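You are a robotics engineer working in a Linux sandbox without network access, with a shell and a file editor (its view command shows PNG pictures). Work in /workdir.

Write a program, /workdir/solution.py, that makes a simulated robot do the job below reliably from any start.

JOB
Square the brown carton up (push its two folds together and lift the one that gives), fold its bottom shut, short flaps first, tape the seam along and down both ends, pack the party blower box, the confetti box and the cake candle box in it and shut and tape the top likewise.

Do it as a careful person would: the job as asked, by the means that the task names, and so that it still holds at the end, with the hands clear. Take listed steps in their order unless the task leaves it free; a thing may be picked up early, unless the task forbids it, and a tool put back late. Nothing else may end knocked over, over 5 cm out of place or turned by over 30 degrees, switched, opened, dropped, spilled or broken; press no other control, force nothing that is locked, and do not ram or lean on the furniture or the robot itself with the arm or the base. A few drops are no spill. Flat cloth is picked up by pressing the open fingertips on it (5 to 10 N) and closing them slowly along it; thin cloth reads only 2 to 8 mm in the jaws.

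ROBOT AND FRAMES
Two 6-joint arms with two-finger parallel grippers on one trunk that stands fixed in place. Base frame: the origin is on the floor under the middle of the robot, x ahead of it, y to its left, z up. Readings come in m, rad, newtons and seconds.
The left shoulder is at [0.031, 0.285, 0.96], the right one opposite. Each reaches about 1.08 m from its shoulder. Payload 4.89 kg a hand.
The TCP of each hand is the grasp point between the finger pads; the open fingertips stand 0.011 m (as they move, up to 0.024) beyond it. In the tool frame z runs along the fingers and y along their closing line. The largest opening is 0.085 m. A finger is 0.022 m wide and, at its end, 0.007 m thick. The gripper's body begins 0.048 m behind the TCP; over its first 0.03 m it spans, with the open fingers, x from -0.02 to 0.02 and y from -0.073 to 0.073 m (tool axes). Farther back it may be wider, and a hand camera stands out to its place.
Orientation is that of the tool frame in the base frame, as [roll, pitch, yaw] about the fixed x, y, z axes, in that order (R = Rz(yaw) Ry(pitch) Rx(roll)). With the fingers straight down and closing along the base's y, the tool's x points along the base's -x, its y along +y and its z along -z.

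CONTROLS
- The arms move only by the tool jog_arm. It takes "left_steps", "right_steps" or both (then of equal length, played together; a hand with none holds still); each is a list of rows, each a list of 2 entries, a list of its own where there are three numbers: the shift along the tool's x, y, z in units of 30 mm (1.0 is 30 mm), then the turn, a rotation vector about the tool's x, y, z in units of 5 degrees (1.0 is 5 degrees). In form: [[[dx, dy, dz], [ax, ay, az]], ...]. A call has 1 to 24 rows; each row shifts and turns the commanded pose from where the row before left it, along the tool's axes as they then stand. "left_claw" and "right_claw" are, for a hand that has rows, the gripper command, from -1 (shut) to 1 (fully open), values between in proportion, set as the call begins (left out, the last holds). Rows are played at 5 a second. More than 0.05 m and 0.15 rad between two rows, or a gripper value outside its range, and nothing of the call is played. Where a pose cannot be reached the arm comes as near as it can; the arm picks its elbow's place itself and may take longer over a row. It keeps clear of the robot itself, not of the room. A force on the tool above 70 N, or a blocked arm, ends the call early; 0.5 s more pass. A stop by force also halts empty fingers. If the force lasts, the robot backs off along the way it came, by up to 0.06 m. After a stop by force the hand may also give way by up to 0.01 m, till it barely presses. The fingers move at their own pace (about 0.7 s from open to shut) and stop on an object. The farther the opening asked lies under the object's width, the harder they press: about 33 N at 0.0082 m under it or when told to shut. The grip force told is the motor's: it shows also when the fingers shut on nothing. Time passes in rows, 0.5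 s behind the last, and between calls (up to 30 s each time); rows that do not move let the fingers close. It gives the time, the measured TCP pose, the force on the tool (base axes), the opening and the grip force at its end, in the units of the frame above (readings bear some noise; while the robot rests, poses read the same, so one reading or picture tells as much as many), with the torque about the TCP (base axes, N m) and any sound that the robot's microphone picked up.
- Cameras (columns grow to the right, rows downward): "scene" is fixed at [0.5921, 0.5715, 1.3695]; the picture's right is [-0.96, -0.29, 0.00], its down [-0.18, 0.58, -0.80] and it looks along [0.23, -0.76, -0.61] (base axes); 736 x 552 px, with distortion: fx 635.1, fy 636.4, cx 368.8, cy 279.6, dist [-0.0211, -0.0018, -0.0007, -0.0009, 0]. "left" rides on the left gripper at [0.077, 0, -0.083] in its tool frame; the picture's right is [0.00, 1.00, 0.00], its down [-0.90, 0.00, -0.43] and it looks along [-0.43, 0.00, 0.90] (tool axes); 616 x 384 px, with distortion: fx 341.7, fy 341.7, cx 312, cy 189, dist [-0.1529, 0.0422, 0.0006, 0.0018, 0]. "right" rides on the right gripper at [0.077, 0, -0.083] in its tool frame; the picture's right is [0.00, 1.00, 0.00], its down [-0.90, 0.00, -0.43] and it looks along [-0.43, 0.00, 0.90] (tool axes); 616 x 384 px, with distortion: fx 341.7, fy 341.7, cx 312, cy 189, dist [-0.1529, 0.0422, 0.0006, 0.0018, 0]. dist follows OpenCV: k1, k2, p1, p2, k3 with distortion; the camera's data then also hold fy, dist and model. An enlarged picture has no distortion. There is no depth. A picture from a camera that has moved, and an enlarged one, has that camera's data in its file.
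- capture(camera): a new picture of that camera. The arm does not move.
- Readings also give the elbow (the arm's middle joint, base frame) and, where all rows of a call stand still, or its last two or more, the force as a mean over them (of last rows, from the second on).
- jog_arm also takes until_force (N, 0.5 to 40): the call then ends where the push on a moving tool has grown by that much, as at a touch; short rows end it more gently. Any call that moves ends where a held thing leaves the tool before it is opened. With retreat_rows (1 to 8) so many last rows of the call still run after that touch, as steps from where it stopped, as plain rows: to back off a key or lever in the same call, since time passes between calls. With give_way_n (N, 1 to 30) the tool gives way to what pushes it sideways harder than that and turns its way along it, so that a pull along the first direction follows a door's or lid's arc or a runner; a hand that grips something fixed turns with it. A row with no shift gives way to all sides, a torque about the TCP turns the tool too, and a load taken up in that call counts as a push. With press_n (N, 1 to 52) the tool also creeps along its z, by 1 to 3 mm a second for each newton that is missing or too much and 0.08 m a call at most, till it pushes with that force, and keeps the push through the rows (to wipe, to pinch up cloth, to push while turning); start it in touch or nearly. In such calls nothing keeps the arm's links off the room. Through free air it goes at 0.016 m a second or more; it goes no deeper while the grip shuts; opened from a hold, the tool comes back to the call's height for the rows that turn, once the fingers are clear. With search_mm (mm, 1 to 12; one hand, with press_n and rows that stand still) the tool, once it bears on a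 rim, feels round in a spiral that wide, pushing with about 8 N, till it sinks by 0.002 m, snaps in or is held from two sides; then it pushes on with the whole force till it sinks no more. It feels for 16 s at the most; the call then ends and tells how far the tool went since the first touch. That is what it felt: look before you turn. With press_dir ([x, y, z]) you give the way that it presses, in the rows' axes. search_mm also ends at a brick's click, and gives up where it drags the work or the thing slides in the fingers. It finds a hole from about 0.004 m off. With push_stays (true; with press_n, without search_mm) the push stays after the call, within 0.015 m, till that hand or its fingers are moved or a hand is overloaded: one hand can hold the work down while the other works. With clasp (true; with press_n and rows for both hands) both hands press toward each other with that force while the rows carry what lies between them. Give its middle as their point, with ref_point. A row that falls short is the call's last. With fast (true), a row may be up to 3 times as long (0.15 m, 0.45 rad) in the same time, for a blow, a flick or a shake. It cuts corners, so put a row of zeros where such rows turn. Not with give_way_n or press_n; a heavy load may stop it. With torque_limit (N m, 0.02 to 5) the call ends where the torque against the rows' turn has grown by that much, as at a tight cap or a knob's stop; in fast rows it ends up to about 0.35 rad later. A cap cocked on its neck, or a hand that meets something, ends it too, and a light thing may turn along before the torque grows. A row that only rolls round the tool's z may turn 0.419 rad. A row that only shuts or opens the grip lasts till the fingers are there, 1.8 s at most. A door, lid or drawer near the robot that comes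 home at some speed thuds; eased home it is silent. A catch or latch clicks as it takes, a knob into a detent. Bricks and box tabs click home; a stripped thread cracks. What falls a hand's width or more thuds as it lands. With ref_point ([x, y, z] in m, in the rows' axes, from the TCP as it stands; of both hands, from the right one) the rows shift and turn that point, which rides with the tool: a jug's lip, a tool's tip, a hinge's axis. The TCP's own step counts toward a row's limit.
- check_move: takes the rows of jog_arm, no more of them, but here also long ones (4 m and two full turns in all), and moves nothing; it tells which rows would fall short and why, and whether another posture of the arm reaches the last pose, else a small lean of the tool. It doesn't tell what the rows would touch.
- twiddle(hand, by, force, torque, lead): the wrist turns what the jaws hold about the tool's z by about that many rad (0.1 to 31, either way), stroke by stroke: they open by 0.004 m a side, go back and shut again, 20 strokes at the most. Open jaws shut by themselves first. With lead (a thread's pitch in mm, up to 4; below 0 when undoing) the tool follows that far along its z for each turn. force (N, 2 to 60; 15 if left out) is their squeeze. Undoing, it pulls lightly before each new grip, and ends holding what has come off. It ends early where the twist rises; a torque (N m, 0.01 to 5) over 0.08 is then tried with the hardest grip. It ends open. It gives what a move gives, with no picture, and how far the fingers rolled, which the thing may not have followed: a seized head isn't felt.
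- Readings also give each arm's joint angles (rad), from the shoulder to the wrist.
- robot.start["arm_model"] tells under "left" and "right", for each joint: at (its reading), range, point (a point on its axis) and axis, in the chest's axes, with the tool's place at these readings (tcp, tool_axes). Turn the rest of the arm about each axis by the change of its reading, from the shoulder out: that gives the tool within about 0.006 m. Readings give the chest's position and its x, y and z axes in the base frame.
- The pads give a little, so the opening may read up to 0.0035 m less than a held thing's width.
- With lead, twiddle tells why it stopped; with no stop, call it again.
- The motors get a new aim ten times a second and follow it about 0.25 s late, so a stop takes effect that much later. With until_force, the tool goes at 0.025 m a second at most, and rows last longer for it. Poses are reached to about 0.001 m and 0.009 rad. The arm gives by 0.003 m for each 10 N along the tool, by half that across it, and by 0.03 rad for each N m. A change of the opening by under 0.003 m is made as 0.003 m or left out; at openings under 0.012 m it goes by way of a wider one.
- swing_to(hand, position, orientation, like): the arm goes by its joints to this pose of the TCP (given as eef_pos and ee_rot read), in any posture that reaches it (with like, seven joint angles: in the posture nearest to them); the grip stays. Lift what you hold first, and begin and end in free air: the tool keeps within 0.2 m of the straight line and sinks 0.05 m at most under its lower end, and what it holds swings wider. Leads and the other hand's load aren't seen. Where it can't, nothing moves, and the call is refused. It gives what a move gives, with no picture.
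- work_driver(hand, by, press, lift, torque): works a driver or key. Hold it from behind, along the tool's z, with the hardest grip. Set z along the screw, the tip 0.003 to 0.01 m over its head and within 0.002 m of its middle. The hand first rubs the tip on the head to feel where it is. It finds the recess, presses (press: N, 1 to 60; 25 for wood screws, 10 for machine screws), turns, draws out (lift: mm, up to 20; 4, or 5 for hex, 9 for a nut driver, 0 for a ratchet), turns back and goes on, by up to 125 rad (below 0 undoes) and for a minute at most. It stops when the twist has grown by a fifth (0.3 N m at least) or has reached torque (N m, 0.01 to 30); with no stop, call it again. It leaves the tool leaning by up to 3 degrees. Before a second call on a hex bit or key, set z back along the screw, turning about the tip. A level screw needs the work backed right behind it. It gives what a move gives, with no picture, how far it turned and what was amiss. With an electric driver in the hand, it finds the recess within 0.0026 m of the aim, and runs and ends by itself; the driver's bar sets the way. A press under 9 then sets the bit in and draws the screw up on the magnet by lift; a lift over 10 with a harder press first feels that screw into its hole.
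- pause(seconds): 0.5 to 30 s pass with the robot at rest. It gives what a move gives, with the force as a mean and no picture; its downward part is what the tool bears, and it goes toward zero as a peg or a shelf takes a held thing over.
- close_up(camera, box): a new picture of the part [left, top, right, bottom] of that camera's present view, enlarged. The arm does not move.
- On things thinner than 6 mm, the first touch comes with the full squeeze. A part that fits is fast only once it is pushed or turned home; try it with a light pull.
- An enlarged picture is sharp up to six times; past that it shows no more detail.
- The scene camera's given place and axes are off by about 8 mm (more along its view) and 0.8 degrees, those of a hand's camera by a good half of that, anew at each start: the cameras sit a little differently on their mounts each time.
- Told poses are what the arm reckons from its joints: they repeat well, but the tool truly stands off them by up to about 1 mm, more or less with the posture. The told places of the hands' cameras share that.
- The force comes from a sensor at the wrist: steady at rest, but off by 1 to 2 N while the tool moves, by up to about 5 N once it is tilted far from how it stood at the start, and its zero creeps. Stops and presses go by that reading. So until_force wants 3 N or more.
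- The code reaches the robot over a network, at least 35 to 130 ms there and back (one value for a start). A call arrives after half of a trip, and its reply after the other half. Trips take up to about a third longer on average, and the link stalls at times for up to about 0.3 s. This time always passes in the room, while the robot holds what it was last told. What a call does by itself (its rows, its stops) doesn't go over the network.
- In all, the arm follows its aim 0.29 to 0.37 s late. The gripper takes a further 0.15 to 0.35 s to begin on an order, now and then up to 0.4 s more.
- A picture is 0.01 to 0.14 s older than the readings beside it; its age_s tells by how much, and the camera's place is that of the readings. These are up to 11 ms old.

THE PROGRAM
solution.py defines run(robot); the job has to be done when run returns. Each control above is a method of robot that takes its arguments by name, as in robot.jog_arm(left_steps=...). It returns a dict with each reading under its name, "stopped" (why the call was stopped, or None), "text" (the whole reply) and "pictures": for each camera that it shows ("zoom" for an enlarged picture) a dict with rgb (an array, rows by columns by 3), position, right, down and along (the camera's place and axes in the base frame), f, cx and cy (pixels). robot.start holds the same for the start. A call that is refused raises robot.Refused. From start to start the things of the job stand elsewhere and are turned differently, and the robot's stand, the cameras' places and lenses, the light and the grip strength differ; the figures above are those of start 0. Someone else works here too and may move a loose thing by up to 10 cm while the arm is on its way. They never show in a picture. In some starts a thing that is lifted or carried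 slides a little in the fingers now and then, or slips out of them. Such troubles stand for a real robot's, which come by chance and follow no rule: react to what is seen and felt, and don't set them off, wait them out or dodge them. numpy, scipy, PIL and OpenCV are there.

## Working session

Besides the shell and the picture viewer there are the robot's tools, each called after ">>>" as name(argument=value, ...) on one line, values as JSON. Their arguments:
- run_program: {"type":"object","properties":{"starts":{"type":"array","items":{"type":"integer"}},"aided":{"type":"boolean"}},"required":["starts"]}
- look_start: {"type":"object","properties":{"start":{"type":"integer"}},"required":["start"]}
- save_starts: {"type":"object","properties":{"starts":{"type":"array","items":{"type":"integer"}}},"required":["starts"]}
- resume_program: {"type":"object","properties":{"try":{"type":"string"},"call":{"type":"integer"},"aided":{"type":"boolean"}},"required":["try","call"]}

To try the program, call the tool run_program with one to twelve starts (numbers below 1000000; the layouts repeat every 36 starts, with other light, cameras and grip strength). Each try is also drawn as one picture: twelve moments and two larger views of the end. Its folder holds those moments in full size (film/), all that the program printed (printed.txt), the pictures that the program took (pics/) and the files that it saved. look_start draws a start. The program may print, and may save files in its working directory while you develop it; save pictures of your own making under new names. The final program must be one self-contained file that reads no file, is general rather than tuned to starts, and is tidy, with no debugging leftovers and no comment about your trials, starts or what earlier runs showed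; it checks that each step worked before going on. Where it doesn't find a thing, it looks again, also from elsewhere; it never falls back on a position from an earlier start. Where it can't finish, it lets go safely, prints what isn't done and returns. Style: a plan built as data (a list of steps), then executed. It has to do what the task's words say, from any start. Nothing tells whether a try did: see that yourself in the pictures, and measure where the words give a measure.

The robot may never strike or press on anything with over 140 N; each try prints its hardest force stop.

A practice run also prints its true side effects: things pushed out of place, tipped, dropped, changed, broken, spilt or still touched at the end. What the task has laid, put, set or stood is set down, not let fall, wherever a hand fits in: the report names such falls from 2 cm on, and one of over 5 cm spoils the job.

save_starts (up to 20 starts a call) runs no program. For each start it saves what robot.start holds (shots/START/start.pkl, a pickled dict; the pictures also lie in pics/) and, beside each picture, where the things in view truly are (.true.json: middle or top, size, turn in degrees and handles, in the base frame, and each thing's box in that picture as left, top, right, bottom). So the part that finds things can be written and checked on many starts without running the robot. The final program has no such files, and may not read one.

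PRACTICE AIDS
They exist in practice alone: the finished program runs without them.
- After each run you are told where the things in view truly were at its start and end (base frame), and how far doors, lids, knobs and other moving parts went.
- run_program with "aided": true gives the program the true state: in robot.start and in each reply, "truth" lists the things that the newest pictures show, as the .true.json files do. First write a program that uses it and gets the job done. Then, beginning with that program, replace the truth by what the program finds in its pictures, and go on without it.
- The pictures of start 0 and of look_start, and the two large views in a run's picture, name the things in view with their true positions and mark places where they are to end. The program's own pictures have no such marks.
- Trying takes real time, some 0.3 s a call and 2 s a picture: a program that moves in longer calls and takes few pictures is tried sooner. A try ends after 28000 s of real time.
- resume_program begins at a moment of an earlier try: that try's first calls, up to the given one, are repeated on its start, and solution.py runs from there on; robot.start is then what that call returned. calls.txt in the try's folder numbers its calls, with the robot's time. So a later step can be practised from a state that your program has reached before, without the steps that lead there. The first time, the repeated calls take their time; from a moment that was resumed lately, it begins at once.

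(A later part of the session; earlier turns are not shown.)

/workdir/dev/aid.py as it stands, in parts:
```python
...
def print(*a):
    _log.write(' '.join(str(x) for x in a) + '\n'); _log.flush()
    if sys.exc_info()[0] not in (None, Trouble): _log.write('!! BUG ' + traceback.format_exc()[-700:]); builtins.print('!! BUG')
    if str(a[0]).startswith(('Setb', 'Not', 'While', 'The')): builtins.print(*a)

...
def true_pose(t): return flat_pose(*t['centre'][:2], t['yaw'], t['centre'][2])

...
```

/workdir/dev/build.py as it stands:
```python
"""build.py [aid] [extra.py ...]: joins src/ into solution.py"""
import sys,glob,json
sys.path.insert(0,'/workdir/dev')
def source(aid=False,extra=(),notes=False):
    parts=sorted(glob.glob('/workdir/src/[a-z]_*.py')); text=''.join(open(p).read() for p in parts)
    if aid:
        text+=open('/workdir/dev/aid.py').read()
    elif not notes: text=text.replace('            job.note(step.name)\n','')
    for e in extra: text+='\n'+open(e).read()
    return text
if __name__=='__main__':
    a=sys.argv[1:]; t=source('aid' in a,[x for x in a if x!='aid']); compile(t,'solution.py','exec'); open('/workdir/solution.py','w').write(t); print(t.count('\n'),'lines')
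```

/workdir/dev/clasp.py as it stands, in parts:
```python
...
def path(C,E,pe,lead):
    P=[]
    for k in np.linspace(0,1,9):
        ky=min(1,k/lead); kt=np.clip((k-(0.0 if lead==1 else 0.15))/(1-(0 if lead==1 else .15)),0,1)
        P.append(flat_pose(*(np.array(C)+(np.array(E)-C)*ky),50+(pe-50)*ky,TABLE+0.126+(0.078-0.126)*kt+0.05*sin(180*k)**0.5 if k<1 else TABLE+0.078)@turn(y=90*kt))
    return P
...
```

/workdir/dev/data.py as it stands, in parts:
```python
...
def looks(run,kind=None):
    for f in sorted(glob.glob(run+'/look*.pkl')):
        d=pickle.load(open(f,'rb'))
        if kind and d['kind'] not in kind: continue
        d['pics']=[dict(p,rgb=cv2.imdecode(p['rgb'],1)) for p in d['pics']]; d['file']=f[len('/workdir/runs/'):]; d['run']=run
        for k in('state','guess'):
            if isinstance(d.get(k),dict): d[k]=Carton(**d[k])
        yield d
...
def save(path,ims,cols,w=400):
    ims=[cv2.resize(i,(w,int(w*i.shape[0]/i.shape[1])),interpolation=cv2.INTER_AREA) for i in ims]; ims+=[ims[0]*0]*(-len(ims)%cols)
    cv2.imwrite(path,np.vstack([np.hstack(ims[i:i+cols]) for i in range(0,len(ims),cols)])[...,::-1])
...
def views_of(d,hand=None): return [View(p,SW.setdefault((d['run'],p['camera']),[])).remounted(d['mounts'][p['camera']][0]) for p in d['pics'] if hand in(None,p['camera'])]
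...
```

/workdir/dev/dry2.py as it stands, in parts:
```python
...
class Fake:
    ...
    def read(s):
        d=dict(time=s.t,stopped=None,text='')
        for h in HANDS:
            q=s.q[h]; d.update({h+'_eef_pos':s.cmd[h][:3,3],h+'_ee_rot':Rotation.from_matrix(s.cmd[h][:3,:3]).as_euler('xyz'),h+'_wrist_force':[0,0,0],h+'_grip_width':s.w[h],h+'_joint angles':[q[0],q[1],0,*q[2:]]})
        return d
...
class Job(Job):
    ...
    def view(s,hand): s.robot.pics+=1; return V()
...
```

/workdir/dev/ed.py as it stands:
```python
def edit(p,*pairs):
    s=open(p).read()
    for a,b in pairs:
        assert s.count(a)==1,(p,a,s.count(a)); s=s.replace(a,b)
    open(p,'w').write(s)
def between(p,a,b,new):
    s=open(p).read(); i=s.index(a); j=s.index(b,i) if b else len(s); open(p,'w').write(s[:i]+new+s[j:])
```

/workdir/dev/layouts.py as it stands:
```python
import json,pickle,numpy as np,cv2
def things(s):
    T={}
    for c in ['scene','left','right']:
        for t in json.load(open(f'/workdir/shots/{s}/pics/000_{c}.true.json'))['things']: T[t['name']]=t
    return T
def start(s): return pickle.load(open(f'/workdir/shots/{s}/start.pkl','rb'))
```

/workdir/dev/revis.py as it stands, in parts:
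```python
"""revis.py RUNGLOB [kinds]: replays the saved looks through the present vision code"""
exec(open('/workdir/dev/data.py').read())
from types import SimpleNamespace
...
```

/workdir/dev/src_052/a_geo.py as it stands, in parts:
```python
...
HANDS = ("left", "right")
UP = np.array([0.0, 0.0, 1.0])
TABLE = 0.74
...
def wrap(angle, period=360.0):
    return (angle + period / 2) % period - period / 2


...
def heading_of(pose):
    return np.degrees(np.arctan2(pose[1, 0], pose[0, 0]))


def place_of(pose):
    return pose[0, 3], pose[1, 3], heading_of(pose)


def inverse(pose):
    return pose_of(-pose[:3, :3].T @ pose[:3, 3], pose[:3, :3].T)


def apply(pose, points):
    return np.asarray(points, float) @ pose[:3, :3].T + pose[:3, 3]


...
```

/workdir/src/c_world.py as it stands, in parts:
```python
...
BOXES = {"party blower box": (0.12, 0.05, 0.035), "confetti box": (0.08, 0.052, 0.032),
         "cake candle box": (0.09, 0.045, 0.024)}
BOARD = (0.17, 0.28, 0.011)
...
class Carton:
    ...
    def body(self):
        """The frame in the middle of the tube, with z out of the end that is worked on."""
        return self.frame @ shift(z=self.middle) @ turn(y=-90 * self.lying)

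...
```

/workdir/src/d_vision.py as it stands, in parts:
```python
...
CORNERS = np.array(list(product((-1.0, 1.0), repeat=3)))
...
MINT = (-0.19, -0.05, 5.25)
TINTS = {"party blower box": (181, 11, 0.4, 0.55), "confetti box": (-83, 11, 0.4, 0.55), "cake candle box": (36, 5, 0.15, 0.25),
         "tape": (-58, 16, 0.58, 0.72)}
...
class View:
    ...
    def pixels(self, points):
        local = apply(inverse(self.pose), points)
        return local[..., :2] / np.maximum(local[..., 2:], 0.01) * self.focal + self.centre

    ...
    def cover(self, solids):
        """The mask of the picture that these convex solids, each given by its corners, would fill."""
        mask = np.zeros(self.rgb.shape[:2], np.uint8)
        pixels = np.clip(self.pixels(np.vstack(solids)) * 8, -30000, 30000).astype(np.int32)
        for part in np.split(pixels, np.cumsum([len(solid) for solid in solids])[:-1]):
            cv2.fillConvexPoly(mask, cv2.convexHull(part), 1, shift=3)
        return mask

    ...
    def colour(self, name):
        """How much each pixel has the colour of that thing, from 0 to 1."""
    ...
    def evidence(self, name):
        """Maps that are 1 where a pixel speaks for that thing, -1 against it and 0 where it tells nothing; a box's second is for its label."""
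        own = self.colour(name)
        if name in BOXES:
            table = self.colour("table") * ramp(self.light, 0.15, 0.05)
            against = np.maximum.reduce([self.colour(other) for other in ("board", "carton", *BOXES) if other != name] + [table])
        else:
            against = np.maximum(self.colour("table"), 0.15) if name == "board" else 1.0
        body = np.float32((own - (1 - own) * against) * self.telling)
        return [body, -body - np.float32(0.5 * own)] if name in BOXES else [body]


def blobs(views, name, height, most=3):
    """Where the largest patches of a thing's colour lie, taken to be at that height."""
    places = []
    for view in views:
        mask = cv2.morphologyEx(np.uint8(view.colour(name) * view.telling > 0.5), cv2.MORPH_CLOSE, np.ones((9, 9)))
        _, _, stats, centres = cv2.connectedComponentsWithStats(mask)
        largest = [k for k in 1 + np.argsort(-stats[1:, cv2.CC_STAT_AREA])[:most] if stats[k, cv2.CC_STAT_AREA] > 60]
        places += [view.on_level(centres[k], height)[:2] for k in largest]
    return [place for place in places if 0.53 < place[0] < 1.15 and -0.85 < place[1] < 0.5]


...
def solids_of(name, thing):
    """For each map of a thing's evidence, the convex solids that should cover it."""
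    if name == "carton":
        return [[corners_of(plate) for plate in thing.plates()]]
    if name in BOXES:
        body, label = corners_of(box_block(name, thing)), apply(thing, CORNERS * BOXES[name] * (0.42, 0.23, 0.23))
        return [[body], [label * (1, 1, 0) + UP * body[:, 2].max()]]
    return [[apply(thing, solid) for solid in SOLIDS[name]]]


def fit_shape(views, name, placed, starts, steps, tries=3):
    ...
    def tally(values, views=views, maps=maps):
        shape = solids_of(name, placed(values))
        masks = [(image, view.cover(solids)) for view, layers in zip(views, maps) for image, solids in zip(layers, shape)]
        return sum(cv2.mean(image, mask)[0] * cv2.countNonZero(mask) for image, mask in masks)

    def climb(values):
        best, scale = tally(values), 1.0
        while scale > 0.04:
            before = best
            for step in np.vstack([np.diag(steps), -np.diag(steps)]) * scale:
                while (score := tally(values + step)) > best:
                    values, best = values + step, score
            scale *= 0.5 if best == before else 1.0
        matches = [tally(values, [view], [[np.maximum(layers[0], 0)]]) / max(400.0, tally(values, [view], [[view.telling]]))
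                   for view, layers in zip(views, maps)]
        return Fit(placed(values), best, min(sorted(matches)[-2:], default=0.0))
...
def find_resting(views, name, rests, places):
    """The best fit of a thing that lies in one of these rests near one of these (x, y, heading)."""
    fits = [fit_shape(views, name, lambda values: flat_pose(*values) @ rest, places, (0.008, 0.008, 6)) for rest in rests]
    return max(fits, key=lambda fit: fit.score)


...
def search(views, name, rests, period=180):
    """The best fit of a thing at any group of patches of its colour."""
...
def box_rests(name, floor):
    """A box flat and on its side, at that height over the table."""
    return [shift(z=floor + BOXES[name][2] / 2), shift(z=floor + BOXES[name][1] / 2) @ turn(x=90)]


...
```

```bash
cd /workdir; export OMP_NUM_THREADS=1 OPENBLAS_NUM_THREADS=1; cat > /tmp/a.py <<'E'
exec(open('/workdir/dev/data.py').read())
ims=[]
for run in sorted(glob.glob('/workdir/runs/05[012]_*')):
    try: d=next(looks(run,['survey']))
    except StopIteration: continue
    T=d['truth']; n='cake candle box'
    if n not in T or len(d['pics'])<7: continue
    d.setdefault('mounts',{h:(np.zeros(6),) for h in HANDS}); V=views_of(d); b=d['after']['boxes'].get(n); b=true_pose(T[n]) if b is None else b
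    out=[]; cl=[]
    for v,p in zip(V,d['pics']):
        m=cv2.erode(v.cover(solids_of(n,b)[0]),np.ones((3,3)))>0; pink=(v.strength>0.2)&(np.abs(v.hue-40)<30)&(v.telling>0.5)
        k=m&pink
        if k.sum()>150: out.append('%s%.0f±%.0f/%.2f'%(p['camera'][0],np.median(v.hue[k]),np.subtract(*np.percentile(v.hue[k],[85,15]))/2,np.median(v.strength[k])))
        o=pink&~(cv2.dilate(np.uint8(m),np.ones((15,15)))>0)&(v.cover([CORNERS*(0.25,0.55,0.03)+(0.9,-0.2,0.77)])>0)
        if o.sum()>800: cl.append('%.0f/%.2f'%(np.median(v.hue[o]),np.median(v.strength[o])))
        if '1020' in run and k.sum()>150:
            c=v.pixels(b[:3,3]).astype(int); s=np.s_[max(0,c[1]-45):c[1]+45,max(0,c[0]-60):c[0]+60]; ims+=[cv2.resize(np.uint8(v.rgb[s]),(120,90)),cv2.resize(np.uint8(np.dstack([127+127*v.evidence(n)[0]]*3)[s]),(120,90))]
    print(run[-13:],' '.join(out),'| others',' '.join(cl))
save('/workdir/v/t.png',ims,4,300)
E
python3 /tmp/a.py
```

```text
Traceback (most recent call last):
  File "/tmp/a.py", line 8, in <module>
    d.setdefault('mounts',{h:(np.zeros(6),) for h in HANDS}); V=views_of(d); b=d['after']['boxes'].get(n); b=true_pose(T[n]) if b is None else b
                                                                               ~^^^^^^^^^
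KeyError: 'after'
```

View /workdir/v/t.png

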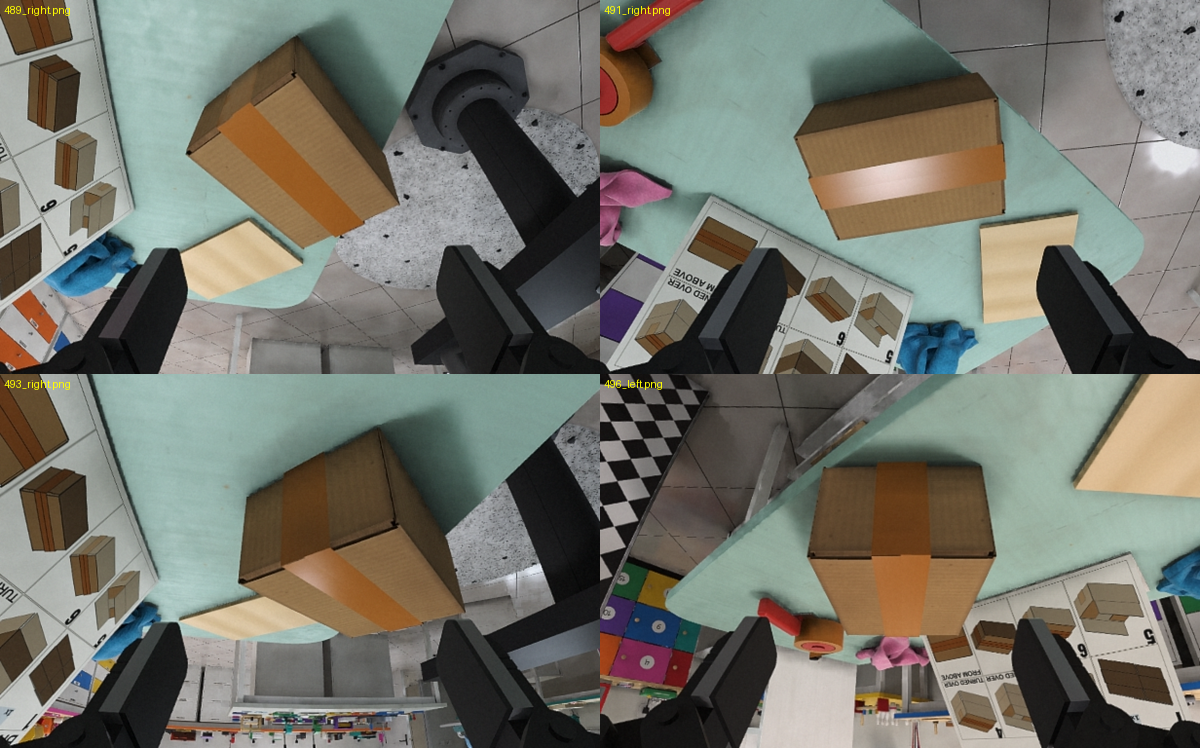

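```bash
cd /workdir; export OMP_NUM_THREADS=1 OPENBLAS_NUM_THREADS=1; sed -i "s/b=d\['after'\]\['boxes'\].get(n)/b=d.get('after',{}).get('boxes',{}).get(n)/" /tmp/a.py; python3 /tmp/a.py
```

```text
/050_start106 l35±3/0.95 l35±3/1.05 l34±4/0.94 r34±5/0.86 r33±4/0.62 | others 27/0.59 27/0.62 27/0.63 27/0.56
/050_start132 l36±2/0.96 l35±3/1.07 l35±3/0.93 r35±5/0.95 r33±6/0.83 | others 28/0.59 28/0.65 28/0.56
/050_start151 l36±2/1.02 l36±1/1.17 l36±1/1.11 r35±4/1.00 r34±5/0.69 | others 28/0.62 28/0.58
/050_start184 l35±2/0.79 l35±4/1.08 l35±4/0.97 r35±7/1.03 r33±9/0.55 | others 27/0.62 25/0.67 27/0.58
/050_start229 l35±2/1.03 l33±7/0.53 r26±8/0.49 r32±2/0.46 | others 27/0.67 27/0.69 28/0.67 27/0.63
s/050_start65 l34±4/0.81 l35±4/1.04 l35±3/0.95 r34±4/1.13 r32±5/0.85 | others 26/0.64 26/0.59
s/050_start71 l36±4/0.98 l35±5/0.83 l35±5/0.53 r33±9/0.92 r35±3/0.66 r33±7/0.68 | others 28/0.60 28/0.54
s/050_start95 l35±3/0.58 l36±3/0.94 l36±3/0.92 r35±3/0.80 r33±7/0.44 | others 28/0.60 28/0.57 28/0.55
/051_start132 l36±2/0.99 l35±3/1.07 l35±3/0.94 r35±6/0.95 r32±6/0.82 | others 28/0.60 28/0.65 28/0.56
/051_start229 l35±3/1.02 l33±8/0.51 r26±8/0.50 r32±3/0.44 | others 27/0.67 27/0.69 28/0.67 27/0.63
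s/051_start65 l34±4/0.82 l35±3/1.04 l35±3/0.95 r34±4/1.13 r32±5/0.84 | others 26/0.64 26/0.59
s/051_start95 l35±3/0.61 l36±3/0.96 l36±3/0.92 r35±3/0.78 r33±7/0.43 | others 28/0.60 28/0.57 28/0.55
052_start1008 l31±5/0.50 l35±4/0.87 l34±4/1.00 r34±2/0.76 r31±4/0.42 | others 28/0.63 26/0.66 27/0.59
052_start1009 l35±3/0.70 l35±3/1.08 l34±4/0.97 r35±7/0.98 r33±9/0.68 | others 27/0.64 27/0.68 27/0.67 27/0.64
052_start1010 l35±4/0.43 l35±2/0.63 l35±4/0.94 r32±7/0.58 r30±5/0.47 | others 28/0.63 29/0.58 28/0.66 28/0.58
052_start1011 l36±7/0.42 l35±2/0.63 l36±4/0.86 r30±9/0.45 | others 28/0.60 25/0.66 27/0.59
052_start1013 l36±4/0.84 l36±3/0.74 l36±7/0.85 r36±6/0.73 r32±8/0.48 | others 28/0.63 27/0.62 27/0.65 28/0.59
052_start1014 l35±2/1.04 l36±1/1.22 l34±5/1.04 r35±4/0.90 r32±5/0.66 | others 28/0.63 28/0.63 27/0.69 27/0.61
052_start1016 l35±2/1.10 l35±3/0.97 l35±4/0.55 r35±8/0.86 r31±8/0.55 | others 28/0.62 28/0.56
052_start1018 l35±2/0.83 l35±3/1.01 l34±3/0.80 r35±4/1.05 r27±5/0.65 | others 27/0.63 23/0.62 25/0.70 27/0.60
052_start1019 l35±4/0.97 l34±4/0.92 l34±4/0.62 r34±4/0.93 r28±8/0.57 r32±4/0.90 | others 28/0.62 27/0.69 28/0.59
052_start1020 l38±11/0.38 l35±4/0.52 l36±5/0.91 r26±10/0.72 r31±8/0.56 | others 29/0.60 29/0.55 29/0.63 29/0.56
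052_start1023 l35±6/0.42 l35±3/0.82 l35±4/1.05 r34±5/0.84 r32±5/0.83 | others 26/0.65 26/0.58 26/0.66 27/0.60
052_start1031 l34±3/0.67 l35±3/1.00 l35±4/0.97 r34±3/0.93 r30±6/0.53 | others 27/0.61 28/0.60 27/0.58
```

```bash
cd /workdir; export OMP_NUM_THREADS=1 OPENBLAS_NUM_THREADS=1; cat > dev/reboxes.py <<'E'
"""reboxes.py [old]: the boxes in saved surveys and close looks"""
exec(open('/workdir/dev/data.py').read())
def one(run):
    true=[]; false=[]; close=[]; bad=[]; first=True
    for d in looks(run):
        if 'after' not in d: continue
        V=views_of(d); T=d['truth']
        if d['kind']=='survey' and len(V)>=7 and (first or 'pack' in d['step']):
            first=False
            for n in BOXES:
                if n not in T or n in d['before']['packed']: continue
                fits=[]; old=globals()['find_resting']; globals()['find_resting']=lambda *a:(fits.append(old(*a)),fits[-1])[1]
                best=search(V[:7],n,box_rests(n,BOARD[2])[:1]); globals()['find_resting']=old
                e=np.linalg.norm(best.thing[:2,3]-T[n]['centre'][:2])
                if e>0.012: bad.append((d['file'],n,round(e,3)))
                true.append((best.match,best.score,e)); false+=[(f.match,f.score) for f in fits if np.linalg.norm(f.thing[:2,3]-T[n]['centre'][:2])>0.05]
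        if d['kind']=='box' and d['args'][1] in T:
            n=d['args'][1]; last=d['before']['boxes'][n]; t=true_pose(T[n])
            if np.linalg.norm(t[:2,3]-last[:2,3])>0.02: continue
            f=find_resting(V,n,box_rests(n,last[2,3]-TABLE-BOXES[n][2]/2),[place_of(last)]); D=inverse(t)@f.thing
            close.append((f.match,1000*abs(D[0,3]),1000*abs(D[1,3]),abs(wrap(heading_of(D),180)),f.thing[2,2]))
    return run[-13:],np.array(true).reshape(-1,3),np.array(false or [(0,0)]),np.array(close).reshape(-1,5),bad
if __name__=='__main__':
    from multiprocessing import Pool
    with Pool(2) as P: R=P.map(one,sorted(glob.glob('/workdir/runs/'+sys.argv[1])),1)
    t,f,c=(np.vstack([r[k] for r in R]) for k in(1,2,3))
    print('true match',np.sort(t[:,0])[:6],'score',np.sort(t[:,1])[:4],'err mean/max',t[:,2].mean(),t[:,2].max()); print('false match',np.sort(f[:,0])[-6:],'score',np.sort(f[:,1])[-4:])
    print('close match',np.sort(c[:,0])[:6],'mean',c[:,1:4].mean(0),'max',c[:,1:4].max(0),'side',(c[:,4]<.7).sum(),len(c)); print([b for r in R for b in r[4]])
E
time python3 dev/reboxes.py '05[12]_*'; cp src/d_vision.py /tmp/d_old.py; cat > /tmp/e.py <<'E'
import sys; sys.path.insert(0,'/workdir/dev')
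from ed import *
D='/workdir/src/d_vision.py'
edit(D,('"cake candle box": (36, 5, 0.15, 0.25)','"cake candle box": (35, 9, 0.15, 0.25)'),
('''"""Maps that are 1 where a pixel speaks for that thing, -1 against it and 0 where it tells nothing; a box's second is for its label."""''',
'''"""Maps that are 1 where a pixel speaks for that thing, -1 against it and 0 where it tells nothing.

        A box has two more, since neither its label nor what lies round it has its colour.
        """'''),
('return [body, -body - np.float32(0.5 * own)] if name in BOXES else [body]','return [np.float32(layer) for layer in (body + own, -body - 0.5 * own, -own)] if name in BOXES else [body]'),
('''        return [[body], [label * (1, 1, 0) + UP * body[:, 2].max()]]''','''        return [[body], [label * (1, 1, 0) + UP * body[:, 2].max()], [apply(thing, CORNERS * (np.array(BOXES[name]) / 2 + 0.015))]]'''),
('''        matches = [tally(values, [view], [[np.maximum(layers[0], 0)]]) / max(400.0, tally(values, [view], [[view.telling]]))
''','''        matches = [tally(values, [view], [[np.maximum(layers[0], 0), *layers[1:]]]) / max(400.0, tally(values, [view], [[view.telling]]))
'''))
E
python3 /tmp/e.py; time python3 dev/reboxes.py '05[12]_*'
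```

```text
true match [0.237 0.327 0.341 0.386 0.39  0.394] score [ 633.824  995.242 1201.646 1202.32 ] err mean/max 0.003204373057459592 0.00662243375412865
false match [0.092 0.103 0.133 0.166 0.17  0.193] score [ 439.697  515.7    522.895 1074.093]
close match [0.409 0.449 0.483 0.504 0.526 0.531] mean [1.41  1.306 0.562] max [6.689 4.194 2.34 ] side 0 90
[]
true match [0.28  0.286 0.307 0.32  0.34  0.344] score [ 318.925  719.034  881.776 1050.714] err mean/max 0.0033342573673632698 0.00710065408236621
false match [0.36  0.371 0.373 0.381 0.392 0.436] score [ 991.687 1244.852 1324.417 1485.292]
close match [0.391 0.392 0.402 0.408 0.423 0.436] mean [1.483 1.311 0.482] max [6.689 3.93  2.158] side 0 90
[]
real	0m40.802s
user	1m17.780s
sys	0m1.059s

real	0m58.343s
user	1m51.706s
sys	0m0.987s
```

```bash
cd /workdir; export OMP_NUM_THREADS=1 OPENBLAS_NUM_THREADS=1; sed -i 's/false+=\[(f.match,f.score) for/false+=[(f.match,f.score,*f.thing[:2,3]) for/; s/false or \[(0,0)\]/false or [(0,0,0,0)]/' dev/reboxes.py; echo "    print(np.round(f[f[:,0]>0.08],2).tolist())" >> dev/reboxes.py; python3 dev/reboxes.py '05[12]_*' | tail -1 | cut -c1-1500; cp /tmp/d_old.py src/d_vision.py; python3 - <<'E'
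import sys; sys.path.insert(0,'/workdir/dev')
from layouts import things
import numpy as np
P=np.array([things(s)[n]['centre'][:2] for s in range(36) for n in ('party blower box','confetti box','cake candle box')]); print(P.min(0),P.max(0))
E
```

```text
[[0.23, 643.18, 1.03, -0.54], [0.22, 688.67, 1.03, -0.54], [0.22, 825.52, 1.03, -0.54], [0.24, 778.2, 1.08, -0.53], [0.22, 688.23, 1.08, -0.53], [0.22, 742.24, 1.08, -0.53], [0.26, 782.54, 1.08, -0.54], [0.23, 729.36, 1.08, -0.54], [0.24, 777.49, 1.08, -0.54], [0.24, -7938.56, 0.71, -0.14], [0.32, -8479.13, 0.69, -0.11], [0.13, 889.67, 1.05, -0.47], [0.44, 914.52, 1.08, -0.49], [0.35, 1244.85, 1.13, -0.45], [0.34, 991.69, 1.04, -0.49], [0.31, 86.27, 1.13, -0.54], [0.29, -7828.64, 0.82, -0.23], [0.33, 217.83, 1.13, -0.54], [0.14, 110.29, 1.06, -0.51], [0.23, 701.16, 1.03, -0.54], [0.36, 1324.42, 1.04, -0.51], [0.37, 1485.29, 1.04, -0.5], [0.38, 281.6, 1.14, -0.49], [0.37, 148.49, 1.14, -0.49], [0.39, 114.7, 1.14, -0.49]]
[ 0.663 -0.035] [0.99  0.365]
```

```bash
cd /workdir; export OMP_NUM_THREADS=1 OPENBLAS_NUM_THREADS=1; cat > /tmp/e.py <<'E'
import sys; sys.path.insert(0,'/workdir/dev')
from ed import *
D='/workdir/src/d_vision.py'
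edit(D,('"cake candle box": (36, 5, 0.15, 0.25)','"cake candle box": (35, 10, 0.15, 0.25)'),
('''def blobs(views, name, height, most=3):
    """Where the largest patches of a thing's colour lie, taken to be at that height."""
    places = []
''','''def blobs(views, name, height, most=3):
    """Where the largest patches of a thing's colour lie, taken to be at that height. Boxes are not sought on the tape gun's side."""
    places, right_end = [], -0.38 if name in BOXES else -0.9
'''),('-0.85 < place[1] < 0.5','right_end < place[1] < 0.5'))
E
python3 /tmp/e.py; python3 dev/reboxes.py '05[12]_*' | cut -c1-600
```

```text
true match [0.341 0.357 0.386 0.394 0.412 0.428] score [ 633.824  995.242 1201.646 1202.32 ] err mean/max 0.0032532709262048957 0.00662243375412865
false match [0.005 0.006 0.006 0.01  0.013 0.013] score [49.977 53.066 54.614 59.39 ]
close match [0.409 0.449 0.483 0.504 0.526 0.531] mean [1.412 1.322 0.571] max [6.689 4.194 2.34 ] side 0 90
[]
[]
```

```bash
cd /workdir; python3 dev/build.py aid
```

```text
1887 lines
```

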